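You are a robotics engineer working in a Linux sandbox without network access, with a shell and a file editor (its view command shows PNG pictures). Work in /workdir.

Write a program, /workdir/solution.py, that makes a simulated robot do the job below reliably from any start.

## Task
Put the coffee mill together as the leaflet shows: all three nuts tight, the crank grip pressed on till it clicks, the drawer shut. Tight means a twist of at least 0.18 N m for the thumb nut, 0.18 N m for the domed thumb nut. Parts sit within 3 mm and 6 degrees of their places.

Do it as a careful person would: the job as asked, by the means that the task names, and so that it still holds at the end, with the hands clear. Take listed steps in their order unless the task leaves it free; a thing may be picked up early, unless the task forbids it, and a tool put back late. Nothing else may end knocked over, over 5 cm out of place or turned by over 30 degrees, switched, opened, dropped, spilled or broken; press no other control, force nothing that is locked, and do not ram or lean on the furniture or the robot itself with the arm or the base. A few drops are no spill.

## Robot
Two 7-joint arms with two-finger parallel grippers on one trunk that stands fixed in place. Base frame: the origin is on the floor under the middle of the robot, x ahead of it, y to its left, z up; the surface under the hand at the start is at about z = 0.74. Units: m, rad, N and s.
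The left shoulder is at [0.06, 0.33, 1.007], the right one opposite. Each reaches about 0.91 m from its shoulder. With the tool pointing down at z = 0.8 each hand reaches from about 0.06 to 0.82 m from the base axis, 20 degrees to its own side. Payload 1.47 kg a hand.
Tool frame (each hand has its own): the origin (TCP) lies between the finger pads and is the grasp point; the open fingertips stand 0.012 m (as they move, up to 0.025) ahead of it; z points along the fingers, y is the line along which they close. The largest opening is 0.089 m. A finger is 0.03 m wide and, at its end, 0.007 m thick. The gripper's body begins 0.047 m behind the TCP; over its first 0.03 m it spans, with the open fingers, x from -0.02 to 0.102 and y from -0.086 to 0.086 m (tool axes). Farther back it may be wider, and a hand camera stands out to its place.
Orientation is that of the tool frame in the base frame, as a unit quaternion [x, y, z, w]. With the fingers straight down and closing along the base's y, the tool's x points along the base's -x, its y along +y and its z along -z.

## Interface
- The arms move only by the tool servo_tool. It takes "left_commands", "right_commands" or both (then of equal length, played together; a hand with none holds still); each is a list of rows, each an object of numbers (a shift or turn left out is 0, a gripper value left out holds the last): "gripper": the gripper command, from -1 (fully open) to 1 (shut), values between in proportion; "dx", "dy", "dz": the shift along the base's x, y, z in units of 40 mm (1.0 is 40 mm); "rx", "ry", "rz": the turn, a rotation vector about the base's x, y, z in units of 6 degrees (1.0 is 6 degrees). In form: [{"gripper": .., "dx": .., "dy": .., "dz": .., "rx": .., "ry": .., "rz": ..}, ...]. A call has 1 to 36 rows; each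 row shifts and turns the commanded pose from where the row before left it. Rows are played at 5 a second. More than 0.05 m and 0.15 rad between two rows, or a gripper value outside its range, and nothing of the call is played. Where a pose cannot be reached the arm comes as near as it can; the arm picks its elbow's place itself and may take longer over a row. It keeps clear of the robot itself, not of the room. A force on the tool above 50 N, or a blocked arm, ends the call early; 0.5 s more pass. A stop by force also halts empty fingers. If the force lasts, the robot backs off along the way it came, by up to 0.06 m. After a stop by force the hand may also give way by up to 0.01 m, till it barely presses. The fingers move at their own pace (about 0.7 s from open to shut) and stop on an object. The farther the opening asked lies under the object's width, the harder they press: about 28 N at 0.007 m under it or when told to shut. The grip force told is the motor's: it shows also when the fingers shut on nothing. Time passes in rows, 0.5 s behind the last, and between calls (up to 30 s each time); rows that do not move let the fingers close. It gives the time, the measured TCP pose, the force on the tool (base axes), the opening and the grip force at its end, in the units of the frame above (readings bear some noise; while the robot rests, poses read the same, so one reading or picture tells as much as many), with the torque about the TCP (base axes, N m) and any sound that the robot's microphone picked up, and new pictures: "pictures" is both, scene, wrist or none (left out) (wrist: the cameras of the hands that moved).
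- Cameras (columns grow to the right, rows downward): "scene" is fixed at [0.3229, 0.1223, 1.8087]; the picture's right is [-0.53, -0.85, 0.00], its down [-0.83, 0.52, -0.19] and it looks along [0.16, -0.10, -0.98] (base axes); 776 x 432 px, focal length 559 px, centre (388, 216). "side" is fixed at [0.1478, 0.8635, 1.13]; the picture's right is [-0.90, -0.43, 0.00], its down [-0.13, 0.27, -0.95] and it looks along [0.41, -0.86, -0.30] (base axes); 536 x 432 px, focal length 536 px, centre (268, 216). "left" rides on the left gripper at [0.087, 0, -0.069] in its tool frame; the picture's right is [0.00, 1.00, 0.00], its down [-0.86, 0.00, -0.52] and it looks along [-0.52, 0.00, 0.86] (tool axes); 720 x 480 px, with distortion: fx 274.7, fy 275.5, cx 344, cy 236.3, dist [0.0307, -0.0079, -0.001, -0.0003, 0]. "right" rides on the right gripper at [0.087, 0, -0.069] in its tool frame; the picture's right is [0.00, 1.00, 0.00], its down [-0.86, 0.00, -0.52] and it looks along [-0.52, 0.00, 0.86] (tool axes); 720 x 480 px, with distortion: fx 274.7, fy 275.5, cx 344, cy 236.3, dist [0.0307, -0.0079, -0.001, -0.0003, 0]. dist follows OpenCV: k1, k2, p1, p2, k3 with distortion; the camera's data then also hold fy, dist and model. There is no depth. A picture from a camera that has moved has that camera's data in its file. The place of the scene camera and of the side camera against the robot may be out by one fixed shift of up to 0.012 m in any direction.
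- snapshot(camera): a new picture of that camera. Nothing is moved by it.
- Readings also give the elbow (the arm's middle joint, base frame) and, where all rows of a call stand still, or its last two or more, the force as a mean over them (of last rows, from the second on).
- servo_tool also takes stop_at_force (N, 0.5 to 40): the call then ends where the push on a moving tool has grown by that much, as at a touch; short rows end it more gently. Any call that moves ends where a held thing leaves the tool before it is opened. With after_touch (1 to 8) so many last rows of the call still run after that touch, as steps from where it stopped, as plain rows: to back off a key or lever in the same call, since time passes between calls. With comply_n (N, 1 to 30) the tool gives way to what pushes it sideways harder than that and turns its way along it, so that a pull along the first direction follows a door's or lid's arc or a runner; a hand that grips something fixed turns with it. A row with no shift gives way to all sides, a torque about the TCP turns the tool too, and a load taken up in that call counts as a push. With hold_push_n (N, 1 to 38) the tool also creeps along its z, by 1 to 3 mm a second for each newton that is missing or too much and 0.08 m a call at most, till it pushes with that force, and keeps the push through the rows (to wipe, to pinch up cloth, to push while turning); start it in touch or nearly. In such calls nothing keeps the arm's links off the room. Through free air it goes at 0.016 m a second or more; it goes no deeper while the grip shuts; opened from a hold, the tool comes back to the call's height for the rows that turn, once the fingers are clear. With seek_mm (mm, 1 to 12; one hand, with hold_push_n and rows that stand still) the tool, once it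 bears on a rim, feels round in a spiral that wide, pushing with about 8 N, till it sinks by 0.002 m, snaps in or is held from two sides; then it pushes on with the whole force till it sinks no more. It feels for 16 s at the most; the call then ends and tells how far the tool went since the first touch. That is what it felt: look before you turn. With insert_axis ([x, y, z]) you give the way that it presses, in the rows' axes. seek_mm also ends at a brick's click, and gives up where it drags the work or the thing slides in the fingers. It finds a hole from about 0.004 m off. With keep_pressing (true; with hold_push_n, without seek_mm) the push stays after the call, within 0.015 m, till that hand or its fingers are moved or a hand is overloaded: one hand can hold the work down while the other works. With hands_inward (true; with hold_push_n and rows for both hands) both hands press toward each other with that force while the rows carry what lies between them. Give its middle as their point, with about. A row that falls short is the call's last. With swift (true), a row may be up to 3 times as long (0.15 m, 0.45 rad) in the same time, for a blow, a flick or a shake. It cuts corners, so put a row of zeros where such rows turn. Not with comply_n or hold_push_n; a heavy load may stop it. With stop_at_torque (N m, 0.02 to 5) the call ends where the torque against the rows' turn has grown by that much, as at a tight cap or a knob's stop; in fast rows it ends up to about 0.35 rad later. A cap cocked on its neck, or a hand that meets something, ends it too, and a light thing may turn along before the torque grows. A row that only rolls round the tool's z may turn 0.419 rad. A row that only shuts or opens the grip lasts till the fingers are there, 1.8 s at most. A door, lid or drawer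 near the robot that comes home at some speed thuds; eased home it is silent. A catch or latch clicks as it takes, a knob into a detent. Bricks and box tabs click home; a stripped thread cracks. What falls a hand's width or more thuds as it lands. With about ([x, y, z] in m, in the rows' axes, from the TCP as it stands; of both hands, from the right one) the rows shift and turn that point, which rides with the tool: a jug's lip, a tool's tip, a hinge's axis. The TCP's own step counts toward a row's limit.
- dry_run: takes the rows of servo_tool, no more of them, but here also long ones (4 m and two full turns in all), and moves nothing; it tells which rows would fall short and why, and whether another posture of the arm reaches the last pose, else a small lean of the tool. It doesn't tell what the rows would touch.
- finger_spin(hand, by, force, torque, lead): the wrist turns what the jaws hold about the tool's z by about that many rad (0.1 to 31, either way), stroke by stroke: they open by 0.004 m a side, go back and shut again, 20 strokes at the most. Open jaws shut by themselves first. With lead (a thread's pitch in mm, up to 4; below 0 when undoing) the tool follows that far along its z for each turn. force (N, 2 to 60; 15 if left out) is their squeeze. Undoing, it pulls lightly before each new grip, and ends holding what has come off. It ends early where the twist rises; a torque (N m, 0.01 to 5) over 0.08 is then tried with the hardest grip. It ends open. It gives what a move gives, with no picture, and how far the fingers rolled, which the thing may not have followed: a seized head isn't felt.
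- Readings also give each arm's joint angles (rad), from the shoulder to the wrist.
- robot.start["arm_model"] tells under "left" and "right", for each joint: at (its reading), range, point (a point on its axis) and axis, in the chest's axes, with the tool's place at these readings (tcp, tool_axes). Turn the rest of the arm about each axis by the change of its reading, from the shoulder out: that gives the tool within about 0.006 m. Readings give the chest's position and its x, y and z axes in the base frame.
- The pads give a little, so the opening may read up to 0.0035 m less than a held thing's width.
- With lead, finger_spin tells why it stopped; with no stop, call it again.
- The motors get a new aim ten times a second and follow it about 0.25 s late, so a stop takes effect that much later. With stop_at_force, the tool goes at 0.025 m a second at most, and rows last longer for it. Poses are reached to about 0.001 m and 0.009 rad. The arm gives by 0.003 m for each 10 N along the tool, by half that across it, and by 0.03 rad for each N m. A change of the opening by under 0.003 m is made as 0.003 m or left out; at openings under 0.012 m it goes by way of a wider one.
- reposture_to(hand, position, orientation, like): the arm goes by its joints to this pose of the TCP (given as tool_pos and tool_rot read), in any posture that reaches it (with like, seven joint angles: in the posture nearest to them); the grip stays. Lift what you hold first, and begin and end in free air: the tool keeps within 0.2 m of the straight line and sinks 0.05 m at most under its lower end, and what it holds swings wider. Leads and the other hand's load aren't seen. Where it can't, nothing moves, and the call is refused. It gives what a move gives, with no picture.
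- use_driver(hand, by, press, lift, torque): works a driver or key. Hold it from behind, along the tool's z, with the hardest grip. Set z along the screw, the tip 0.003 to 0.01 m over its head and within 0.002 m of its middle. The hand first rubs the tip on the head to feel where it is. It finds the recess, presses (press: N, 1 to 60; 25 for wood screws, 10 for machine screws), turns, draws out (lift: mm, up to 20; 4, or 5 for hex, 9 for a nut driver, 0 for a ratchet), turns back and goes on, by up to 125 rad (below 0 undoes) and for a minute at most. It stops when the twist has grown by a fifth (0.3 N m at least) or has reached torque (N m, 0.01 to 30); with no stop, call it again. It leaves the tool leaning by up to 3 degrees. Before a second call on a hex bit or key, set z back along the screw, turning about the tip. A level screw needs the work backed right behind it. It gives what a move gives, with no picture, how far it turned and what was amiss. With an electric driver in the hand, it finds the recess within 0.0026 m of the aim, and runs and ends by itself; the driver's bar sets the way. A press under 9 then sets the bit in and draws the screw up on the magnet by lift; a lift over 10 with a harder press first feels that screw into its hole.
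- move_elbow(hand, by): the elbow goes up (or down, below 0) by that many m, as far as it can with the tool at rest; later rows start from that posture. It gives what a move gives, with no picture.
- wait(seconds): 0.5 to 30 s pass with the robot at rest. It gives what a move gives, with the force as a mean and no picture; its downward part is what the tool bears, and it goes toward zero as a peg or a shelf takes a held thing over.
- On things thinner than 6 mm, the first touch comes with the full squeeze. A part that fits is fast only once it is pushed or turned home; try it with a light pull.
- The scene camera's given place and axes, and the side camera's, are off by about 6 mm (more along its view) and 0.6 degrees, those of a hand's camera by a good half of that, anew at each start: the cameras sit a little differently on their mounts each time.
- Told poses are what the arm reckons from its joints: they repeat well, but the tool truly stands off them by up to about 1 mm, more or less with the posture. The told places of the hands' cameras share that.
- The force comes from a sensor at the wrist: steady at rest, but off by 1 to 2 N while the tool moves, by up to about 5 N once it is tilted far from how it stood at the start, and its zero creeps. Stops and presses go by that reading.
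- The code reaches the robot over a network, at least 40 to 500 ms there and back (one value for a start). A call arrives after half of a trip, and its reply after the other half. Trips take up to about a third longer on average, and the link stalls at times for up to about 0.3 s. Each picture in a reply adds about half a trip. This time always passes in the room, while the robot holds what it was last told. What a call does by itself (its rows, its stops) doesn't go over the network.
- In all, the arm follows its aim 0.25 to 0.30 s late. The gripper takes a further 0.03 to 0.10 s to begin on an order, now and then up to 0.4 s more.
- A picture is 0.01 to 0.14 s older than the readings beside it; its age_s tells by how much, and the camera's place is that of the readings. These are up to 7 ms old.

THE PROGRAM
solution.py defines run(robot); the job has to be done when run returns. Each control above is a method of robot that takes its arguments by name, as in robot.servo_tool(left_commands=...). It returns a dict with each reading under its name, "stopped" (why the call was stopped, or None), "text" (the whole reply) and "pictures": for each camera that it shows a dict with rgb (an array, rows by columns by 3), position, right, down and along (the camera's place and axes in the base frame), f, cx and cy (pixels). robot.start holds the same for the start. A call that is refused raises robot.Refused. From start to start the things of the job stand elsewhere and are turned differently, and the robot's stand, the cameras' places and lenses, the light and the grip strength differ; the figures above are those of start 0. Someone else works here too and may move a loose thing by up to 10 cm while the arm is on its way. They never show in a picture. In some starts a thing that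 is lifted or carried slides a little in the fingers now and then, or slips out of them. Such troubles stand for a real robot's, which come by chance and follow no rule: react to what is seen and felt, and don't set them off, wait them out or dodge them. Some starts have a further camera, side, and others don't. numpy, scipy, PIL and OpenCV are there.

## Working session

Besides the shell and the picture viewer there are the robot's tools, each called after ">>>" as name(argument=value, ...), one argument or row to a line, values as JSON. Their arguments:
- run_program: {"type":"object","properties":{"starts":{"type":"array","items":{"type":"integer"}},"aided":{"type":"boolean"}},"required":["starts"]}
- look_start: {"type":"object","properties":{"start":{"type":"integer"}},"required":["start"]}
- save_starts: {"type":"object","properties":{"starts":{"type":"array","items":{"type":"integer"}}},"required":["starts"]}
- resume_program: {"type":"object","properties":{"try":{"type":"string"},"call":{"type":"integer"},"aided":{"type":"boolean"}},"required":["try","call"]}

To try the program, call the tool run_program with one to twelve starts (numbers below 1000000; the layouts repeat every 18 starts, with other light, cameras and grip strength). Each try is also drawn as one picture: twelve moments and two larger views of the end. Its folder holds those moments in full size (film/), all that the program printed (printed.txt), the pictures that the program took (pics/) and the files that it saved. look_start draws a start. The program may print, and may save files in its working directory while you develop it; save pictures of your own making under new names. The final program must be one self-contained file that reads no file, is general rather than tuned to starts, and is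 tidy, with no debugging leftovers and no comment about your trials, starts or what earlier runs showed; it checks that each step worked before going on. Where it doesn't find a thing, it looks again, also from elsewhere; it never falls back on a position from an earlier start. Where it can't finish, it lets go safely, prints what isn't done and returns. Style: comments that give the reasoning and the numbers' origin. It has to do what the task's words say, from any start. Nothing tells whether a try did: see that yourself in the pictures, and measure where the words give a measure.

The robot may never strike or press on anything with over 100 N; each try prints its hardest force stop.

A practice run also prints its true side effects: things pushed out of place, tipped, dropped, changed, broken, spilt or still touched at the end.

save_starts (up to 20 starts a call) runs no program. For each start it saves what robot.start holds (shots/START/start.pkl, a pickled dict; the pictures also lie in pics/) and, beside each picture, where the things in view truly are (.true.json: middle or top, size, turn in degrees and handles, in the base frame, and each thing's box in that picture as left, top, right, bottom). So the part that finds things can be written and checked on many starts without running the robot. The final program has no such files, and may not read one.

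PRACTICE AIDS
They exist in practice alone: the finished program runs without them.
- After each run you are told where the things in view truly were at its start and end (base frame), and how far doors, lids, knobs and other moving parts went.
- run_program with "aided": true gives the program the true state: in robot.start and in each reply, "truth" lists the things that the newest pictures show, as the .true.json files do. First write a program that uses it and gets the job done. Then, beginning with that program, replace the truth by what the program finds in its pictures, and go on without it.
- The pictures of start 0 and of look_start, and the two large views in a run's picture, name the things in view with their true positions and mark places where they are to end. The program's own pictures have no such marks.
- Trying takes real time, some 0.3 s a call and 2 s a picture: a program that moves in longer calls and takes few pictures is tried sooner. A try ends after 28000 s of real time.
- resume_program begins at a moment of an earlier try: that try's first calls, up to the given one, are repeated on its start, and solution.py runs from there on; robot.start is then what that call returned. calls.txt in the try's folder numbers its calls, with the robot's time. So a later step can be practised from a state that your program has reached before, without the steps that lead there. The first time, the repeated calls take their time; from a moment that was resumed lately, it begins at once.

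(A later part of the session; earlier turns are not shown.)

```bash
cd /workdir; cat src/d_find.py
```

```text
# ---------------------------------------------------------------- finding things

def agreement(thing, views, others, blur, offsets):
    """How the thing agrees with the views at each of some shifts of it.

    Gives the summed agreement of the edge directions (-1 to 1 each, 0 by chance), their number,
    and a factor for the colours that goes down to a fifth where they are all wrong.
    """
    def looked_up(view, image, points):
        seen = carry(inverse(view.pose), points).T.astype(np.float32)[:, :, None] \
            + (offsets @ view.pose[:3, :3]).T.astype(np.float32)[:, None]
        depth = seen[2].clip(0.01)
        columns, rows = (seen[k] / depth * float(view.focal[k]) + float(view.centre[k]) for k in (0, 1))
        return cv2.remap(image, columns, rows, cv2.INTER_LINEAR, borderMode=cv2.BORDER_REPLICATE)

    edges, colours, edge_count, colour_count = np.zeros(len(offsets)), np.zeros(len(offsets)), 0, 0
    for view in views:
        pixels = round(blur * view.scale(thing.middle)) or 0.7
        points, normals = visible_edges(view, thing, others, max(2.5, 2 * pixels))
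        if len(points) < 5:
            continue
        edges += np.einsum("npk,nk->p", looked_up(view, view.field(pixels), points), doubled(normals))
        edge_count += len(points)
        points, materials = visible_skin(view, thing, others)
        for material in set(materials):
            colours += looked_up(view, view.likeness(material), points[materials == material]).sum(0)
        colour_count += len(points)
    return edges, edge_count, 0.2 + 0.8 * colours / (colour_count + 1)


def match(thing, views, others):
    """How sure it is that the thing is there: over 0.3 as a rule if it is, under 0.25 if not."""
    edges, count, colour = agreement(thing, views, others, 0, np.zeros((1, 3)))
    return edges[0] / (count + 25) * colour[0]      # the 25 keeps a few lucky points from scoring well


def steadiness(thing, others):
    """1 for a thing that rests, down to a half for one that would float, sink in or topple."""
    points = carry(thing.pose, thing.shape.skin)
    gaps = np.min([points[:, 2] - TABLE] + [other.distance(points) + (other.distance(points) > 5 * MM)
                                           for other in others], 0)
    gap = np.percentile(gaps, 0.3)
    touching = points[gaps < max(gap, 0) + 1.5 * MM, :2] / MM
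    overhang = -cv2.pointPolygonTest(cv2.convexHull(touching.astype(np.float32)), tuple(points[:, :2].mean(0) / MM), True)
    return 0.5 + 0.5 / (1 + (gap / (3 * MM)) ** 2 + (max(overhang, 0) / 5) ** 2)


def headings(step):
    return [turn(Z, angle * DEG) for angle in np.arange(0, 360, step)]


def postures(kind):
    """The ways in which a thing may rest: flat, propped on an edge, on its side or upside down."""
    def leaning(angle, step):
        return [around @ turn(Y, angle * DEG) for around in headings(step)]

    if kind == "spindle":       # lying, it rests on its cone and its tip
        return [np.eye(4)] + leaning(93, 6) + leaning(98, 6)
    if kind in ("ring", "washer", "bush"):
        return [np.eye(4)] + leaning(20, 60) + leaning(50, 40) + leaning(90, 20)[:9]
    if kind in ("nut", "dome", "grip"):
        return leaning(0, 360) + leaning(25, 60) + leaning(55, 36) + leaning(90, 22.5) + leaning(130, 45) \
            + leaning(180, 360)
    if kind == "crank":
        return [around @ turn(X, roll * DEG) for around in headings(6) for roll in (0, -25, 25)]
    if kind == "leaflet":       # it faces the robot
        return [turn(Z, angle * DEG) for angle in range(-130, -49, 4)]
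    return headings(6)[:30 if kind in ("hopper", "small board") else 60]


# For each kind a patch that tells it: material, middle and radius (mm). But for the boards and
# the leaflet the patch has a roundish outline from whichever side it is seen.
MARKS = {
    "body": ("walnut", (0, 0, 86), 26), "hopper": ("red", (0, 0, 48), 39), "drawer": ("beech", (0, 10, 36), 46),
    "spindle": ("steel", (0, 0, 13), 15), "crank": ("steel", (0, 0, 14), 11), "ring": ("ceramic", (0, 0, 18), 23),
    "washer": ("black", (0, 0, 5), 19), "grip": ("beech", (0, 0, 20), 15), "dome": ("steel", (0, 0, 12), 12),
    "nut": ("brass", (0, 0, 11), 12.5), "bush": ("white", (0, 0, 7), 9),
    "big board": ("grey", (0, 0, 8), 130), "small board": ("grey", (0, 0, 8), 95),
    "leaflet": ("paper", (0, 170, 70), 130),
}
MAP_CELL = 3 * MM
MAP = grid(np.arange(0.22, 1.05, MAP_CELL), np.arange(-0.65, 0.8, MAP_CELL), [TABLE])[:, :, 0]


def from_above(view, height, hiding):
    """The pixels of the map's places at a height, and which of them the view shows past the hiding things."""
    hidden = np.zeros(view.outside.shape, np.uint8)
    for thing in hiding:
        cv2.fillConvexPoly(hidden, cv2.convexHull(view.project(carry(thing.pose, thing.shape.skin)).astype(np.int32)), 1)
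    pixels = view.project(MAP + height * Z)
    return pixels, view.shows(MAP + height * Z) & (sample(hidden, pixels) == 0)


def roundness(view, points, radius):
    """How well the edges round each point run in a ring of that radius."""
    sizes = radius * view.focal[0] / carry(inverse(view.pose), points)[:, 2].clip(0.08, 0.8)
    steps = np.rint(np.log(sizes) / math.log(1.25)).astype(int)
    result = np.zeros(len(points))
    for step in np.unique(steps):
        result[steps == step] = sample(view.rings(1.25 ** step), view.project(points[steps == step]))
    return result


def likely_places(kind, views, known, count, region, floor):
    """The places in a region of the map, at the floor's height, where most views show the kind's patch."""
    material, mark, radius = MARKS[kind]
    hiding = [thing for thing in known if "board" not in thing.kind or "board" in kind]
    heights = floor - TABLE + mark[2] * MM + np.array([0, 8] if radius < 50 else [0]) * MM      # also on a board
    colour, ring, seen = np.zeros((3, len(heights), *MAP.shape[:2]))
    for view, (k, height) in itertools.product(views, enumerate(heights)):
        pixels, shown = from_above(view, height, hiding)
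        colour[k] += sample(view.likeness(material), pixels) * shown
        ring[k, shown] += roundness(view, MAP[shown] + height * Z, radius * MM) if radius < 50 else 1
        seen[k] += shown
    blur = 0.6 * radius * MM / MAP_CELL
    heat = (ndimage.gaussian_filter(region * colour / (seen + 1), (0, blur, blur)) * ring / (seen + 1)).max(0)
    peaks = np.argwhere((heat == ndimage.maximum_filter(heat, int(radius / 2.5) + 3)) & (heat > 0.1 * heat.max()))
    return MAP[tuple(peaks[np.argsort(-heat[tuple(peaks.T)])[:count]].T)] + (floor - TABLE) * Z


def wood_colour(views):
    """The colour of the table: it is what most of the yellower pixels on the map show."""
    points = MAP[::2, ::2].reshape(-1, 3)
    colours = np.vstack([sample(view.light, view.project(points[view.shows(points)])) for view in views]) + 1e-3
    yellow = np.log(colours[:, 1] / colours[:, 2])
    return np.median(colours[yellow > np.percentile(yellow, (10, 90)).mean()], 0)


def table_maps(views):
    """Which places of the map show bare wood, and which lie on the table at all."""
    wood, seen = np.zeros((2, *MAP.shape[:2]))
    for view in views:
        pixels, shown = from_above(view, 0, [])
        wood += sample(view.likeness("wood"), pixels) * shown
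        seen += shown
    bare = ndimage.binary_opening(ndimage.median_filter(wood / (seen + 0.3), 5) > 0.35, iterations=4)
    patches, _ = ndimage.label(bare)
    large = bare & (np.bincount(patches.ravel())[patches] > 1000)
    if not large.any():
        raise Trouble("the table doesn't show")
    top = cv2.fillConvexPoly(np.zeros(bare.shape, np.uint8), cv2.convexHull(np.argwhere(large.T).astype(np.int32)), 1)
    return bare, top > 0


def overlaps(thing, others):
    """Whether the thing would reach into another one, by more than a fit may be off."""
    inner = carry(thing.pose, thing.shape.skin[:500] - 2 * MM * thing.shape.skin_out[:500])
    return any((other.distance(inner) < -1 * MM).mean() > 0.06 for other in others)


def search(thing, place, views, known, tries=4):
    """The thing in its best pose near a place that it may rest on, and how well it matches there."""
    _, mark, radius = MARKS[thing.kind]
    # reach and step of the shifts (mm), heights that it may rest on, blur to bridge the steps
    reach, step, levels, blur = (150, 10, [0], 6) if radius > 50 else (28, 4, [0, 8], 2.2) if radius > 25 \
        else (9, 3, [0, 4, 8, 15], 1.3)
    span = np.arange(-reach, reach + 1, step) * MM
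    offsets = grid(span, span, np.array(levels) * MM).reshape(-1, 3)
    shown = [view.shows(place + mark[2] * MM * Z + offsets).mean() for view in views]
    ranks = np.argsort([-share / norm(view.pose[:3, 3] - place) for share, view in zip(shown, views)])
    views = [views[k] for k in ranks[:8 if radius > 50 else 5] if shown[k] > 0.1]
    known = [other for other in known if norm(other.middle - place) < other.shape.radius + 0.15 + reach * MM]
    guesses = []
    for posture in postures(thing.kind):
        centre, lowest = carry(posture, np.array(mark) * MM), carry(posture, thing.shape.skin)[:, 2].min()
        pose = shift(place - (centre[0], centre[1], lowest)) @ posture
        edges, count, colour = agreement(thing.at(pose), views[:6 if radius > 50 else 4], known, blur, offsets)
        scores = (edges - 0.04 * count) * colour
        guesses.append((scores.max(), thing.at(shift(offsets[scores.argmax()]) @ pose)))
    fitted = []
    for _, level in sorted(guesses, key=lambda guess: -guess[0])[:tries]:
        fitted.append((fit([level], views, known, (2 * blur, blur, 0.7), doubt((step, step, 1), (0.3, 0.3, 15))), level))
        if radius < 50 and thing.kind != "body":
            free = thing.at(level.pose)
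            fitted.append((0.93 * fit([free], views, known, (1.5, 0.7), doubt(5, 15)), free))
    fitted = [(max(evidence, 1) * steadiness(guess, known), guess) for evidence, guess in fitted
              if not overlaps(guess, known)]
    best = max(fitted, key=lambda pair: pair[0], default=(0, None))[1]
    return (match(best, views, known), best) if best else (0, thing)


def seek(thing, views, known, count, region, floor=TABLE):
    """The thing at each of its likeliest places, with how well it matches there, best first."""
    found = [search(thing, place, views, known) for place in likely_places(thing.kind, views, known, count, region, floor)]
    return sorted(found, key=lambda pair: -pair[0]) or [(0, thing)]
```

```bash
cd /workdir; cat src/e_arm.py src/f_plan.py
```

```text
# ---------------------------------------------------------------- the arms

class Trouble(Exception):
    """A step didn't go as it should; the message says how."""


DOWN = turn(Y, 180 * DEG)                   # the tool straight down, its camera towards the robot
SHOULDER = np.array([0.06, 0.33, 1.007])    # the left one
# From robot.start["arm_model"]: the two long links, the angle between the forearm's link and its
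# axis, and where the wrist's centre lies from the TCP.
UPPER_ARM, FOREARM, KINK, WRIST_BACK, WRIST_ASIDE = 0.2977, 0.3512, 12.75 * DEG, 0.247, 0.076
ROW_UNITS = np.repeat([40 * MM, 6 * DEG], 3)


def pointing(around, tilt=0.0):
    """The tool turned about the vertical, with its camera's side raised by the tilt."""
    return turn(Z, around) @ turn(Y, tilt) @ DOWN


def swing(tool):
    """The tool's lean from straight down, as a rotation vector."""
    axis = np.cross(-Z, tool[:3, 2])
    return unit(axis) * math.atan2(norm(axis), -tool[2, 2])


def yaw(tools):
    """The tool's turn about the vertical, leaving its swing aside."""
    return np.arctan2(-tools[..., 1, 0] - tools[..., 0, 1], tools[..., 1, 1] - tools[..., 0, 0])


class Posture:
    """How an arm stands, elbow up, for each of some tool poses."""

    def __init__(self, shoulder, tools):
        x, _, z, tcp = np.moveaxis(tools[..., :3, :], -1, 0)
        hinge = unit(np.cross(Z, tcp - WRIST_BACK * z - shoulder))
        for _ in range(4):      # the wrist's place and its hinge depend on each other
            aside = unit(np.cross(z, hinge))
            self.wrist = tcp - WRIST_BACK * z - WRIST_ASIDE * aside
            span, line = norm(self.wrist - shoulder), unit(self.wrist - shoulder)
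            level = unit(np.cross(Z, line))
            dip = KINK + np.arccos(((span ** 2 + FOREARM ** 2 - UPPER_ARM ** 2) / (2 * span * FOREARM)).clip(-1, 1))
            self.forearm = line * np.cos(dip)[..., None] + np.cross(level, line) * np.sin(dip)[..., None]
            hinge = np.cross(self.forearm, z)
            hinge = unit(hinge * np.sign(dot(hinge, level))[..., None] + 0.1 * level)
        self.slack = UPPER_ARM + FOREARM - span
        self.bearing = np.arctan2(*(tcp - shoulder)[..., 1::-1].T).T
        self.spin = wrap(yaw(tools) - self.bearing + 180 * DEG)     # 0 with the camera facing the shoulder
        self.roll = np.arccos(dot(hinge, level).clip(-1, 1))                                    # joint 5
        self.bend = np.arctan2(dot(np.cross(self.forearm, z), hinge), dot(self.forearm, z))     # joint 6
        self.twist = np.arctan2(dot(np.cross(aside, x), z), dot(aside, x))                      # joint 7


class Arm:
    """One arm with its gripper and its camera, and what it read last."""

    def __init__(self, robot, name):
        self.robot, self.name, self.side = robot, name, 1 if name == "left" else -1
        self.shoulder = SHOULDER * (1, self.side, 1)
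        self.home = shift(0.34, 0.44 * self.side, 1.04) @ pointing(110 * DEG * self.side)
        self.eye, self.bias = Eye(), np.zeros(3)
        self.part = self.grasp = None       # what it holds, and the tool's pose in that part's frame
        self.read(robot.start)

    def read(self, reply):
        place, quaternion, self.force, self.torque, self.joints, self.width = (
            np.array(reply[f"{self.name}_{key}"])[()]
            for key in ("tool_pos", "tool_rot", "wrist_force", "ft_torque", "joint angles", "gripper_width"))
        self.tool = shift(place + self.bias) @ turn(Rotation.from_quat(quaternion).as_rotvec())
        self.heard = reply.get("heard") or ""
        if self.part:
            self.part.move(self.tool @ inverse(self.grasp))

    def look(self):
        view = View(self.robot.snapshot(camera=self.name)["pictures"][self.name], self.eye, self.width)
        # The told TCP strays from the told camera by about a millimetre; things are placed by the camera.
        stray = (view.told @ inverse(CAMERA))[:3, 3] - self.tool[:3, 3]
        self.bias, self.tool = self.bias + stray, shift(stray) @ self.tool
        return view

    def rest(self, seconds=0.5):
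        self.read(self.robot.wait(seconds=seconds))

    def rows(self, poses, **grip):
        return [dict(zip(("dx", "dy", "dz", "rx", "ry", "rz"), (difference(b, a) / ROW_UNITS).tolist()), **grip)
                for a, b in zip([self.tool, *poses], poses)]

    def reaches(self, poses):
        """Whether the robot itself finds that the tool can go through the poses."""
        rows = self.rows(poses[::-(len(poses) // 36 + 1)][::-1])
        return not any("short" in key for key in self.robot.dry_run(**{f"{self.name}_commands": rows}))

    def play(self, poses, width=None, **options):
        """Takes the tool through the poses, one a row. True if a stop that was asked for ended it."""
        rows = self.rows(poses) if width is None else self.rows(poses, gripper=max(1 - float(width) / 0.0445, -1))
        for first in range(0, len(rows), 36):
            reply = self.robot.servo_tool(**{f"{self.name}_commands": rows[first:first + 36]}, **options)
            self.read(reply)
            if reply["stopped"] and "asked" not in reply["stopped"]:
                raise Trouble(reply["stopped"])
            if any("out of reach" in key for key in reply):
                raise Trouble(f"the {self.name} arm can't reach there")
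            if reply["stopped"]:
                return True
        return False

    def path(self, start, goal, step, unwind=False):
        """Poses on the straight way, a row apart.

        Joint 7 ends 5 degrees short of a half turn to either side; with unwind the tool turns
        the way round that keeps off that gap.
        """
        way, sway, spin = goal[:3, 3] - start[:3, 3], swing(goal) - swing(start), wrap(yaw(goal) - yaw(start))
        if unwind:
            first, last = Posture(self.shoulder, start), Posture(self.shoulder, goal)
            spin = last.bearing - first.bearing + last.spin - first.spin
        count = int(max(norm(way) / step, (abs(spin) + norm(sway)) / 0.14)) + 1
        return [shift(start[:3, 3] + share * way) @ turn(swing(start) + share * sway) @ pointing(yaw(start) + share * spin)
                for share in np.arange(1, count + 1) / count]

    def move(self, goal, width=None, step=25 * MM, **options):
        return self.play(self.path(self.tool, goal, step), width, **options)

    def feel(self, goal, force=4):
        """Moves slowly till it touches something: the reading is off by up to 2 N on the way."""
        return self.move(goal, step=5 * MM, stop_at_force=force)

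    def settle(self, goal):
        """The joints move in steps of about a millimetre at the tool, so this takes a few goes."""
        for _ in range(4):
            if norm(difference(goal, self.tool) * (1, 1, 0.3, 0.08, 0.08, 0.08)) < 0.7 * MM:
                return
            self.move(goal, step=10 * MM)

    def unwind(self):
        """Brings elbow and wrist back to the posture that the plans reckon with."""
        if max(abs(self.joints[2]), abs(self.joints[4])) > 0.3:
            # Joints 2, 4 and 6 as they stand at home with the elbow straight up.
            like = [-0.37, -0.62, 0, 2.38, 0, 1.38, -1.6]
            self.read(self.robot.reposture_to(hand=self.name, position=self.home[:3, 3].tolist(), like=like,
                                              orientation=Rotation.from_matrix(self.home[:3, :3]).as_quat().tolist()))

    def grip(self, width):
        self.play([self.tool], width)

    def let_go(self, width):
        self.part = None
        self.grip(width)


# ---------------------------------------------------------------- planning
# Every part is taken and placed from straight above, so a map of heights tells what the hand would hit.

class Relief:
    """The heights of the things on the table, each widened by several margins."""

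    CELL, CORNER, SIZE = 1.5 * MM, np.array([0.05, -0.75]), np.array([740, 1070])
    MARGINS = np.array([1.5, 3, 4.5, 6, 9, 21, 60]) * MM
    NEAR, WIDE, ARM = 4, 5, 6       # the margins for hovering, for travelling and for the forearm

    def __init__(self, things):
        heights = np.full(self.SIZE, TABLE, np.float32)
        for thing in things:
            points = carry(thing.pose, thing.shape.surface)
            np.maximum.at(heights, self.index(points), (points[:, 2] + thing.shape.cell / 2).astype(np.float32))
        self.layers = np.dstack([
            cv2.dilate(heights, cv2.getStructuringElement(cv2.MORPH_ELLIPSE if size < 20 else cv2.MORPH_RECT, (size, size)))
            for size in 2 * np.rint(self.MARGINS / self.CELL).astype(int) + 1])

    def index(self, points):
        cells = ((points[..., :2] - self.CORNER) / self.CELL + 0.5).astype(int).clip(0, self.SIZE - 1)
        return cells[..., 0], cells[..., 1]

    def heights(self, points, layer=0):
        return self.layers[(*self.index(points), layer)]

    def gap(self, points, layer):
        """How far the lowest of each set of points is above a layer."""
        return (points[..., 2] - self.heights(points, layer)).min(-1)

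    def clearance(self, points):
        """How far each set of points keeps from everything; heights are known twice as well as places."""
        gaps = (points[..., 2:] - self.layers[self.index(points)]).min(-2)
        return np.minimum(self.MARGINS, 2 * gaps).max(-1)


def spread_over(corners, pitch):
    """Points on the faces of a block with those eight corners."""
    block = np.reshape(corners, (2, 2, 2, 3))
    counts = [int(norm(np.diff(block, axis=axis)).max() / pitch) + 2 for axis in range(3)]
    shares = grid(*(np.linspace(0, 1, count) for count in counts)).reshape(-1, 3)
    shares = shares[((shares == 0) | (shares == 1)).any(1)]
    return np.einsum("ni,nj,nk,ijkc->nc", *(np.c_[1 - share, share] for share in shares.T), block)


@functools.cache
def hand_points(opening, width):
    """The hand's surface in the tool frame, at an opening, with the tips as far ahead as at the width."""
    ahead = (finger_reach(width) - finger_reach(opening)) * Z
    pieces = finger_corners(opening)
    tips = [spread_over(piece[:8] + ahead, 5 * MM) for piece in pieces[:2]]
    links = [spread_over(corners, 8 * MM) for piece in pieces for corners in (piece[:8], piece[4:])]
    palm, camera = (spread_over(grid(*spans), 9 * MM) for spans in (
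        ((-0.02, 0.02), (-0.055, 0.055), (-0.047, -0.08)), ((0.066, 0.106), (-0.024, 0.024), (-0.056, -0.11))))
    angles, backs = grid(np.arange(0, 360, 15) * DEG, np.arange(0.08, 0.19, 0.015)).reshape(-1, 2).T
    flange = np.c_[0.046 * np.cos(angles), 0.046 * np.sin(angles), -backs]
    points = np.vstack([*tips, *links, palm, camera, flange])
    return points[np.argsort(-points[:, 2])].astype(np.float32)


def placed(poses, points):
    """The points carried by each of many poses."""
    return points @ np.swapaxes(poses[..., :3, :3], -1, -2) + poses[..., None, :3, 3]


def forearm_gap(arm, tools, relief):
    """How far the wrist and the forearm, 0.055 m in radius, stay above the things."""
    stand = Posture(arm.shoulder, tools)
    spine = [stand.wrist - back * stand.forearm for back in (0, 0.06, 0.12, 0.18)]
    return relief.gap(np.stack([*spine, tools[..., :3, 3] - 0.22 * tools[..., :3, 2]], -2), relief.ARM) - 0.055


def strain(arm, tools, spare=0.0):
    """How awkward each tool pose is for the arm: about 1 if easy, endless if out of its range."""
    stand = Posture(arm.shoulder, tools)
    slack = np.minimum(stand.slack, Posture(arm.shoulder, shift(0, 0, 0.08) @ tools).slack)
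    twist, tilt = np.maximum(np.abs(stand.twist), np.abs(stand.spin)) + spare, np.arccos(-tools[..., 2, 2].clip(-1, 1))
    cost = (0.02 / slack.clip(1e-4)) ** 2 + (twist / (150 * DEG)) ** 8 + (tilt / (40 * DEG)) ** 2 \
        + (stand.roll / (60 * DEG)) ** 2
    # Bent by over 120 degrees the camera comes near the forearm; joint 6 ends at -95 degrees.
    able = (slack > 0.008) & (twist < 162 * DEG) & (tilt < 85 * DEG) & (np.abs(stand.bend - 20 * DEG) < 100 * DEG)
    return np.where(able, cost, np.inf)


def crowding(clearance):
    """The cost of a tight spot. Places are good to about a millimetre."""
    return np.where(clearance > 2 * MM, (6 * MM / clearance.clip(MM)) ** 2, np.inf)


def hand_clearance(arm, tools, relief, opening, width):
    """The clearance of the hand at each tool pose. The tips come first, as they rule most poses out."""
    points = hand_points(opening, width)
    clearance = np.where(forearm_gap(arm, tools, relief) > 5 * MM, relief.clearance(placed(tools, points[:60])), 0)
    hopeful = np.flatnonzero(clearance > 2 * MM)
    for some in np.array_split(hopeful, len(hopeful) // 100 + 1):
        clearance[some] = relief.clearance(placed(tools[some].astype(np.float32), points))
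    return clearance


# Where the pads take each kind: its width there and places of (x, y, z, headings of the closing line).
# The body is held between its bore and a side, the drawer by a wall; lengths in mm.
ROUND = range(0, 360, 30)
HOLDS = {
    "spindle": (9.2, [(0, 0, 55, [0]), (0, 0, 75, [0])]), "ring": (49.6, [(0, 0, 17, [0])]),
    "nut": (25, [(0, 0, 10, [0])]), "bush": (17.6, [(0, 0, 6, [0])]), "washer": (38, [(0, 0, 4.5, [0])]),
    "dome": (24.8, [(0, 0, 10, [0])]), "grip": (30, [(0, 0, 21, [0])]),
    "hopper": (21.6, [(0, 0, 43, [0, 180])]), "crank": (21.6, [(0, 0, 11, ROUND)]),
    "body": (47, [place for off in (-44.7, 44.7) for place in ((off, 0, 82, [90, 270]), (0, off, 82, [0, 180]))]),
    "drawer": (3.2, [(side * 41.6, y, 32, [90, 270]) for side in (-1, 1) for y in (-22, 10)] + [(0, 64.9, 32, [0, 180])]),
}
PLAY = (3.5 * MM, 7 * MM)       # how far each finger may stand off the part before and after it is held


class Grasps:
    """Ways to hold a part: tool poses in its frame, each with its cost at the narrow and the wide opening."""

    def __init__(self, part, frames=None):
        width, places = HOLDS[part.kind]
        self.width, costs = width * MM, 0
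        self.openings = [round(max(self.width + 2 * play, 0.013), 4) for play in PLAY]
        if frames is None:
            # The part lies so far in from the fingertips and so far off the pads' middle.
            ways = [(x, y, z, around, tilt, depth, off) for x, y, z, arounds in places for around in arounds
                    for tilt in (range(-165, 181, 15) if part.shape.turned else range(-45, 46, 15))
                    for depth in (2.5, 4.5, 7, 10, 14) for off in ((0,) if tilt % 180 == 0 else (-8, 0, 8))]
            frames = [shift(x * MM, y * MM, z * MM) @ pointing(around * DEG, tilt * DEG)
                      @ shift(off * MM, 0, depth * MM - finger_reach(self.width))
                      for x, y, z, around, tilt, depth, off in ways]
            tilt, depth, off = np.array(ways)[:, 4:].T
            costs = (np.minimum(np.abs(tilt), 90) / 45) ** 2 + (4 / depth) ** 2 + (off / 10) ** 2
        frames = np.array(frames)
        gaps = np.array([part.shape.distance(placed(frames, hand_points(opening, self.width))).min(-1)
                         for opening in self.openings])
        self.frames, self.costs, self.own = frames, costs, gaps


def alike(part, pose):
    """The poses that the part can't be told from; a round part starts with its y level."""
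    if part.shape.turned:
        pose = pose @ turn(Z, math.atan2(pose[2, 1], pose[2, 0]))
        poses = [pose @ around for around in headings(15)]
        return poses + [pose @ part.shape.flip for pose in poses if part.kind in ("bush", "washer")]
    return [pose, pose @ turn(Z, 180 * DEG)] if part.kind == "hopper" else [pose]


def best_holds(arm, grasps, poses, relief, spare=0.0, extra=lambda tools: 0):
    """For each grasp, the best way to have the part at one of the poses: cost, which pose, and the opening."""
    tools = np.array(poses) @ grasps.frames[:, None]
    costs = np.full((*tools.shape[:2], len(grasps.openings)), np.inf)
    # A closing line that is far from level would put one finger under the part.
    chosen = np.nonzero((np.abs(tools[..., 2, 1]) < 0.45) & (tools[..., 2, 2] < 0) & (grasps.own.max(0) > 2 * MM)[:, None])
    base = strain(arm, tools[chosen], spare) + extra(tools[chosen])
    chosen, base = tuple(index[base < np.inf] for index in chosen), base[base < np.inf]
    for k, opening in enumerate(grasps.openings):
        clearance = hand_clearance(arm, tools[chosen], relief, opening, grasps.width)
        costs[(*chosen, k)] = base + crowding(clearance) + 0.3 * crowding(grasps.own[k, chosen[0]])
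    flat = costs.reshape(len(costs), -1)
    which, opening = np.unravel_index(flat.argmin(1), costs.shape[1:])
    return flat.min(1), which, np.array(grasps.openings)[opening]
```

```bash
cd /workdir; cat src/g_bench.py dev/hook.py dev/mk.sh dev/lg.sh dev/collect.py; cat dev/v.py; cat /tmp/s4.py
```

```text
# ---------------------------------------------------------------- looking and moving over the table

OPEN = 0.089
# The first look round, for the left hand: the place aimed at, the tool's turn from facing away from the
# shoulder, and its tilt. The right hand's is its mirror image about y = 0.12, the middle of the work.
SURVEY = [(0.66, 0.44, 28, -5), (0.52, 0.40, 95, 10), (0.68, 0.34, 170, 28), (0.44, 0.26, 200, 18),
          (0.56, 0.22, 275, 5), (0.70, 0.24, 332, -22)]


def aimed(target, around, tilt, distance):
    """The tool pose that shows the target 6 degrees above the picture's middle, clear of the fingers."""
    tool = pointing(around, tilt)
    return shift(target) @ tool @ shift(-carry(CAMERA @ turn(X, 6 * DEG), distance * Z))


class Bench:
    """The robot at the table: what it knows of the things there, and how it gets about among them."""

    def __init__(self, robot):
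        self.left, self.right = self.arms = [Arm(robot, name) for name in HANDS]
        self.shapes = make_shapes()
        self.things = []

    def others(self, *these):
        return [thing for thing in self.things if thing not in these]

    def relief(self, *without):
        return Relief(self.others(*without, self.left.part, self.right.part))

    def route(self, arm, start, goal, relief):
        """Up, across and down to above the goal, as low as keeps 20 mm from all that is known."""
        across = np.array([start, *arm.path(start, goal, 25 * MM if arm.part else 40 * MM, unwind=True)])
        points = hand_points(OPEN, 0)
        if arm.part:
            points = np.vstack([hand_points(round(arm.width, 3), 0), carry(inverse(arm.grasp), arm.part.shape.skin)])
        gaps = np.minimum(relief.gap(placed(across, points), relief.WIDE), forearm_gap(arm, across, relief) + 15 * MM)
        lowest = across[:, 2, 3] + 20 * MM - gaps
        end = shift(0, 0, max(lowest[-1] - goal[2, 3], 0)) @ goal
        across[:, 2, 3] = np.linspace(max(start[2, 3], lowest.max()), max(goal[2, 3], lowest.max()), len(across))
        return [arm.path(start, across[0], 25 * MM), list(across[1:]), arm.path(across[-1], end, 25 * MM)]

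    def travel(self, arm, goal, width=None, alone=True):
        """Takes the tool to the goal, or as near above it as is safe without feeling the way."""
        if alone:
            self.park(self.right if arm is self.left else self.left)
        rise, across, sink = self.route(arm, arm.tool, goal, self.relief())
        # The arm cuts corners, so it comes to rest after the rise.
        if rise[-1][2, 3] > arm.tool[2, 3] + MM:
            arm.play(rise)
        arm.play(across + [across[-1]] + sink, width)

    def park(self, arm):
        if norm(arm.tool[:3, 3] - arm.home[:3, 3]) > 0.02:
            self.travel(arm, arm.home, None if arm.part else OPEN, alone=False)
            arm.unwind()

    def overview(self):
        """Pictures of the whole work from all round."""
        views = []
        for arm in self.arms:
            for x, y, around, tilt in SURVEY:
                target = np.array([x, 0.12 + arm.side * (y - 0.12), TABLE])
                around = math.atan2(*(target - arm.shoulder)[1::-1]) + arm.side * around * DEG
                # From 0.33 m up the hand passes over all but the leaflet, which is further back.
                self.travel(arm, aimed(target, around, tilt * DEG, 0.33 / math.cos((25 - tilt) * DEG)), OPEN)
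                views.append(arm.look())
        return views

    def look_round(self, thing, count=3, distance=0.18):
        """Close pictures of a thing from different sides, by the hand that gets there best."""
        target, relief = thing.middle, self.relief()
        ways = grid(np.arange(0, 360, 15), (-28, -14, 0, 14), (1, 1.2, 1.45, 1.8)).reshape(-1, 3)
        tools = np.array([aimed(target, around * DEG, tilt * DEG, far * distance) for around, tilt, far in ways])
        cameras = (tools @ CAMERA)[:, :3, 3]
        rays = target + (cameras - target)[:, None] * np.linspace(0.08, 0.8, 30)[:, None]
        hidden = self.relief(thing, *thing.riders).gap(rays, 1) < 0
        blocked = relief.gap(placed(tools, hand_points(OPEN, 0)[::3]), relief.WIDE) < 20 * MM
        offers = []
        for arm in self.arms:
            # A slanting view tells more of how a thing lies.
            costs = strain(arm, tools) + 4 * ways[:, 2] + ways[:, 1] / 20 + 8 * hidden
            costs[blocked | (forearm_gap(arm, tools, relief) < 10 * MM)] = np.inf
            chosen, total = [], 0 if norm(arm.tool[:3, 3] - arm.home[:3, 3]) > 0.02 else 1
            for _ in range(count):
                chosen.append(costs.argmin())
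                total += costs.min()
                costs = costs + 8 * np.exp(-(wrap(ways[:, 0] - ways[chosen[-1], 0], 360) / 60) ** 2)
            offers.append((total + (np.inf if arm.part else 0), arm, tools[chosen]))
        total, arm, tools = min(offers, key=lambda offer: offer[0])
        if total == np.inf:
            raise Trouble(f"no hand can get a look at the {thing.kind}")
        views, spin = [], Posture(arm.shoulder, arm.tool).spin
        for tool in tools[np.argsort(Posture(arm.shoulder, tools).spin * -np.sign(spin))]:
            self.travel(arm, tool, OPEN)
            views.append(arm.look())
        return views


# ---- dev hook
import pickle, time, os, traceback
np.set_printoptions(precision=4, suppress=True, linewidth=200)
_T0 = time.process_time()
_STATE = {'t': 0, 'n': 0, 'truth': {}, 'calls': 0, 'bench': None}
def log(*a):
    with open('log.txt', 'a') as f: f.write(f"[{_STATE['calls']} {_STATE['t']:.0f}s] " + ' '.join(map(str, a)) + '\n')
_KIND = {'coffee mill body':'body','burr spindle':'spindle','ring burr':'ring','red hopper':'hopper','white bush':'bush','thrust washer':'washer','crank':'crank','grounds drawer':'drawer','thumb nut':'nut','domed thumb nut':'dome','crank grip':'grip','coffee mill leaflet':'leaflet'}
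def _kind(t):
    if t['name'] == 'grey drying board': return 'big board' if max(t['size']) > 0.3 else 'small board'
    return _KIND.get(t['name'])
class _Spy:
    def __init__(s, r): s.r = r; s.start = r.start; s.Refused = r.Refused; _STATE['last'] = None
    def __getattr__(s, name):
        def call(**kw):
            _STATE['calls'] += 1
            o = getattr(s.r, name)(**kw)
            if 't' in o: _STATE['t'] = o['t']
            if name == 'snapshot':
                _STATE['last'] = o['pictures'][kw['camera']]; _STATE['truth'] = o.get('truth') or []
            odd = {k: v for k, v in o.items() if k not in ('text', 'pictures', 'truth', 't') and not k.startswith(('left_', 'right_', 'chest')) and 'joints allow' not in k and v and 'asked' not in str(v)}
            if odd: log('   !', name, str(odd)[:330])
            return o
        return call
_look = Arm.look
def _dump_look(arm):
    v = _look(arm); v.number = _STATE['n']; _STATE['n'] += 1; b = _STATE['bench']
    pic = dict(_STATE['last']); pic['rgb'] = cv2.imencode('.png', pic['rgb'])[1]
    pickle.dump(dict(pic=pic, hand=arm.name, width=arm.width, mount=arm.eye.mount, wood=arm.eye.wood, tool=arm.tool, joints=arm.joints, truth=_STATE['truth'], call=_STATE['calls'],
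                     label=_STATE.get('label'), held=arm.part and arm.part.kind, grasp=arm.grasp, things=[(t.kind, t.pose) for t in b.things]), open(f'v{v.number:03d}.pkl', 'wb'))
    return v
Arm.look = _dump_look
_init = Bench.__init__
def _init2(s, robot): _STATE['bench'] = s; _init(s, robot)
Bench.__init__ = _init2
def verr(thing):
    T = [t for t in _STATE['truth'] if _kind(t) == thing.kind]
    if not T: return f'{thing.middle} lean {lean(thing.pose)/DEG:.0f}'
    t = min(T, key=lambda t: norm(thing.middle - t['centre']))
    return f"err {np.round((thing.middle - t['centre']) * 1000, 1)} lean {lean(thing.pose)/DEG:.0f}/{t['tilt']}" + ('' if thing.shape.turned else f" yaw {wrap(heading(thing.pose)/DEG - t['yaw'], 360):.1f}")
cd /workdir
if [ "$1" = final ]; then cat src/*.py > solution.py; else cat src/*.py dev/hook.py dev/${1:-trace}.py > solution.py; fi
python -c "import ast;ast.parse(open('/workdir/solution.py').read())"; wc -l solution.py
d=$(ls -d /workdir/runs/${1:-*}* | tail -1); grep -v "${2:-xxxx}" $d/log.txt | cut -c1-240; tail -1 $d/calls.txt | cut -c1-100; tail -5 $d/printed.txt | cut -c1-300
def run(robot):
    b = Bench(_Spy(robot))
    for arm in b.arms: b.park(arm); log(arm.name, arm.joints)
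    _STATE['label'] = 'survey'; T = {}
    look = Arm.look
    def look2(arm):
        v = look(arm); log(arm.name, arm.joints.round(2))
        for t in _STATE['truth']:
            if _kind(t): T[_kind(t), round(t['centre'][1], 2)] = t
        return v
    Arm.look = look2
    b.overview(); Arm.look = look
    pickle.dump(list(T.values()), open('truth.pkl', 'wb'))
    for (k, _), t in T.items():
        sh = b.shapes[k]; R = turn(Z, t['yaw'] * DEG)
        if k == 'leaflet': p = shift(t['centre'][:2], TABLE) @ R @ shift(0, -0.0965, 0)
        elif 'board' in k: p = shift(t['centre'][:2], TABLE) @ R @ turn(Z, 90 * DEG * (t['size'][0] > t['size'][1]))
        else: p = shift(t['centre']) @ R @ shift(-sh.middle)
        b.things.append(Thing(k, sh, p)); b.things[-1].t = t
    for th in sorted(b.things, key=lambda t: t.middle[1]):
        if th.kind in ('body', 'dome', 'spindle', 'grip', 'crank', 'drawer') or th.t['tilt'] > 3 and th.kind != 'leaflet':
            _STATE['label'] = (th.kind, th.t['centre'])
            try: b.look_round(th, distance=0.15 + th.shape.radius)
            except Trouble as e: log('TROUBLE', th.kind, e)
    log('cpu', time.process_time() - _T0)
import sys,glob,pickle,time,os
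sys.path.insert(0,'/workdir/dev')
from data import *
for f in sorted(glob.glob('/workdir/src/[a-z]_*.py')): exec(compile(open(f).read(),f,'exec'))
KIND={'coffee mill body':'body','burr spindle':'spindle','ring burr':'ring','red hopper':'hopper','white bush':'bush','thrust washer':'washer','crank':'crank','grounds drawer':'drawer','thumb nut':'nut','domed thumb nut':'dome','crank grip':'grip','coffee mill leaflet':'leaflet'}
def kind_of(t):
    if t['name']=='grey drying board': return 'big board' if max(t['size'])>0.3 else 'small board'
    return KIND.get(t['name'])
def eyes_of(s,cal=True):
    E={}
    for h in HANDS:
        E[h]=Eye(); f=fixof(s,h)
        if cal and f is not None: E[h].mount=shift(f[:3])@turn(f[3:])
    return E
def loadview(f,E):
    pic,tr,last=pickle.load(open(f,'rb'))
    h=min(HANDS,key=lambda h:norm(np.array(last[h+'_tool_pos'])-pic['position']))
    v=View(pic,E[h],last[h+'_gripper_width']); v.hand=h; v.truth=tr; v.last=last; v.name=os.path.basename(f)[:-4]; return v
def survey(s,E): return [loadview(f'{folder(s)}/s{k}_{h}.pkl',E) for k in (0,1,3,4) for h in HANDS]
def setwood(E,V):
    for h in HANDS:
        px=np.vstack([v.light[~v.outside&~v.fingers][::7] for v in V if v.eye is E[h]])
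        m=(px[:,0]>1.3*px[:,1])&(px[:,1]>1.4*px[:,2])&(px[:,0]<3*px[:,1])
        E[h].wood=np.median(px[m],0).astype(np.float32)
def draw(v,things,c=None,half=None,out=400,others=(),gam=0.42):
    c=v.project(things[0].middle) if c is None else c
    half=half or max(14,things[0].shape.radius*1.15*v.focal[0]/carry(inverse(v.pose),things[0].middle)[2])
    sc=out/(2*half); M=np.array([[sc,0,out/2-sc*c[0]],[0,sc,out/2-sc*c[1]]])
    im=cv2.warpAffine(((v.light/v.eye.wood*[0.5,0.3,0.13]*1.2).clip(0,1)**gam*255).astype(np.uint8)[:,:,::-1].copy(),M,(out,out),flags=cv2.INTER_CUBIC)
    for t in things:
        p,n=visible_edges(v,t,[o for o in (*things,*others) if o is not t],2)
        for q in v.project(p)@M[:,:2].T+M[:,2]: cv2.circle(im,(int(q[0]*16),int(q[1]*16)),10,(0,255,0),-1,cv2.LINE_AA,4)
    return im
def stack(ims,cols):
    H=max(i.shape[0] for i in ims);W=max(i.shape[1] for i in ims)
    ims=[cv2.copyMakeBorder(i,0,H-i.shape[0]+2,0,W-i.shape[1]+2,0) for i in ims]
    while len(ims)%cols: ims.append(ims[0]*0)
    return np.vstack([np.hstack(ims[i:i+cols]) for i in range(0,len(ims),cols)])
def truepose(t,shape):
    k=kind_of(t); R=turn(Z,t['yaw']*DEG)
    if k=='leaflet': return shift(t['centre'][:2],TABLE)@R@shift(0,-0.0965,0)
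    if 'board' in k:
        if (t['size'][0]>t['size'][1]): R=R@turn(Z,90*DEG)
        return shift(t['centre'][:2],TABLE)@R
    return shift(t['centre'])@R@shift(-shape.middle)
def shapes():
    src=open('/workdir/src/b_shapes.py').read(); f='/tmp/shapes.pkl'
    if os.path.exists(f):
        a,b=pickle.load(open(f,'rb'))
        if a==src:
            S={}
            for k,d in b.items(): S[k]=Shape.__new__(Shape); S[k].__dict__=d
            return S
    S=make_shapes(); pickle.dump((src,{k:s.__dict__ for k,s in S.items()}),open(f,'wb')); return S
S=shapes()
def closeups(s,E,t):
    n=t['name'].replace(' ','_'); fs=sorted(glob.glob(f"{folder(s)}/c_{n}_*_[01].pkl"))
    fs=[f for f in fs if os.path.basename(f)[len(n)+3:].split('_')[0].lstrip('-').isdigit() and abs(int(os.path.basename(f)[len(n)+3:].split('_')[0])-t['centre'][1]*1000)<2]
    return [loadview(f,E) for f in fs]
def true_thing(t,V):
    # the truth gives no direction of tilt: try some
    k=kind_of(t); sh=S[k]; th=Thing(k,sh,truepose(t,sh))
    if t['tilt']>1 and 'board' not in k:
        best=None
        for a in np.arange(0,360,15 if t['tilt']<170 else 360)*DEG:
            R=turn([math.cos(a),math.sin(a),0],t['tilt']*DEG); R=R@turn(Z,t['yaw']*DEG); R=R@turn(Z,wrap(t['yaw']*DEG-heading(R)))
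            c=th.at(shift(t['centre'])@R@shift(-sh.middle)); sc=[]
            for v in V:
                p,n=visible_edges(v,c)
                if len(p)>8: sc.append(edge_offsets(v,p,n,1.5)[1].mean())
            if sc and (best is None or np.mean(sc)>best[0]): best=(np.mean(sc),c)
        th=best[1]
    return th
def perr(k,a,b):
    sh=S[k]; d=norm(carry(a,sh.middle)-carry(b,sh.middle))*1000
    if sh.turned:
        c=a[:3,2]@b[:3,2]; c=abs(c) if k in('ring','washer','bush') else c
        return d,math.acos(min(1,c))/DEG
    return d,min(norm(difference(a@turn(Z,q),b)[3:])/DEG for q in ((0,np.pi) if k in('hopper','small board') else (0,)))
def edge_offsets(v,p,n,spread):
    o,c=edges_across(v,p,n,int(2.5*spread)+1); m=c*np.exp(-0.5*(o/spread)**2); b=np.arange(len(p)),m.argmax(1); return o[b],m[b]
def level(th,z):
    p=th.pose; th.pose=shift(p[0,3],p[1,3],z)@turn(Z,heading(p))
def rundir(n):
    return sorted(glob.glob(f'/workdir/runs/{n}*'))[-1]
def load(d,ns=None,E=None,cal=True):
    # views that the hook dumped; each has .d, the dump
    E=E or {h:Eye() for h in HANDS}; V=[]
    for f in (sorted(glob.glob(d+'/v[0-9]*.pkl')) if ns is None else [f'{d}/v{n:03d}.pkl' for n in ns]):
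        D=pickle.load(open(f,'rb')); D['pic']['rgb']=cv2.imdecode(D['pic']['rgb'],1); e=E[D['hand']]
        if cal: e.mount,e.wood=D['mount'],D['wood']
        v=View(D['pic'],e,D['width']); v.d=D; V.append(v)
    return V
def labels(d):
    return [pickle.load(open(f,'rb'))['label'] for f in sorted(glob.glob(d+'/v[0-9]*.pkl'))]
def raw(v): return v.d['pic']['rgb'][:,:,::-1]
def tr_of(d): return pickle.load(open(d+'/truth.pkl','rb'))
def terr(th,T):
    c=[t for t in T if kind_of(t)==th.kind]
    if not c: return None,None
    t=min(c,key=lambda t:norm(th.middle-t['centre']))
    if th.kind=='leaflet': return t,(norm(th.pose[:2,3]-truepose(t,th.shape)[:2,3])*1000,wrap(heading(th.pose)/DEG-t['yaw'],360))
    d=norm((th.middle-t['centre'])*(1,1,'board' not in th.kind))*1000
    if th.shape.turned:
        l=lean(th.pose)/DEG; l=min(l,180-l) if th.kind in('ring','washer','bush') else l
        return t,(d,l-t['tilt'])
    return t,(d,wrap(heading(th.pose)/DEG-t['yaw'],90 if 'board' in th.kind else 180 if th.kind=='hopper' else 360))
RUN26=sorted(glob.glob('/workdir/runs/026_*'),key=lambda d:int(d.split('start')[1]))
exec(open('/workdir/dev/v.py').read())
np.set_printoptions(precision=1,suppress=True,linewidth=170)
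for d in RUN26[int(sys.argv[1])::2]:
    E={h:Eye() for h in HANDS}; V=load(d,range(12),E,False); T=tr_of(d); t0=time.time(); out=[]; s=int(d.split('start')[1])
    for e in E.values(): e.wood=wood_colour([v for v in V if v.eye is e])
    known=[]; bare,top=table_maps(V)
    def cal(things):
        for t in things: level(t,TABLE)
        for e in E.values(): e.mount=np.eye(4)
        fit(things,V,[t for t in known if t not in things],(6,3,1.5,1),doubt((8,8,0.1),(0.05,0.05,5)),list(E.values()))
        out.append(' '.join(str(difference(E[h].mount,eyes_of(s)[h].mount)[:3]*1000) for h in HANDS)+' '+str((things[0].middle-terr(things[0],T)[0]['centre'])*1000))
    for k in ("body","hopper","leaflet","big board","small board"):
        R=seek(Thing(k,S[k],np.eye(4)),V,known,3 if k in("hopper","body") else 2,top); known.append(R[0][1]); e=terr(R[0][1],T)[1] or (0,0)
        nxt=max([m for m,t in R if norm(t.middle-R[0][1].middle)>0.03]+[0])
        out.append(f"{k[:3]} {R[0][0]:.2f}/{nxt:.2f} {e[0]:.0f} {e[1]:.0f}")
        if k=='body': cal(known[:1])
    cal([known[0],*known[3:]])
    pickle.dump(([(t.kind,t.pose) for t in known],E[HANDS[0]].__dict__,E[HANDS[1]].__dict__,bare,top),open(d+'/big.pkl','wb'))
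    print(d[-2:],' | '.join(out),round(time.time()-t0),flush=True)
```

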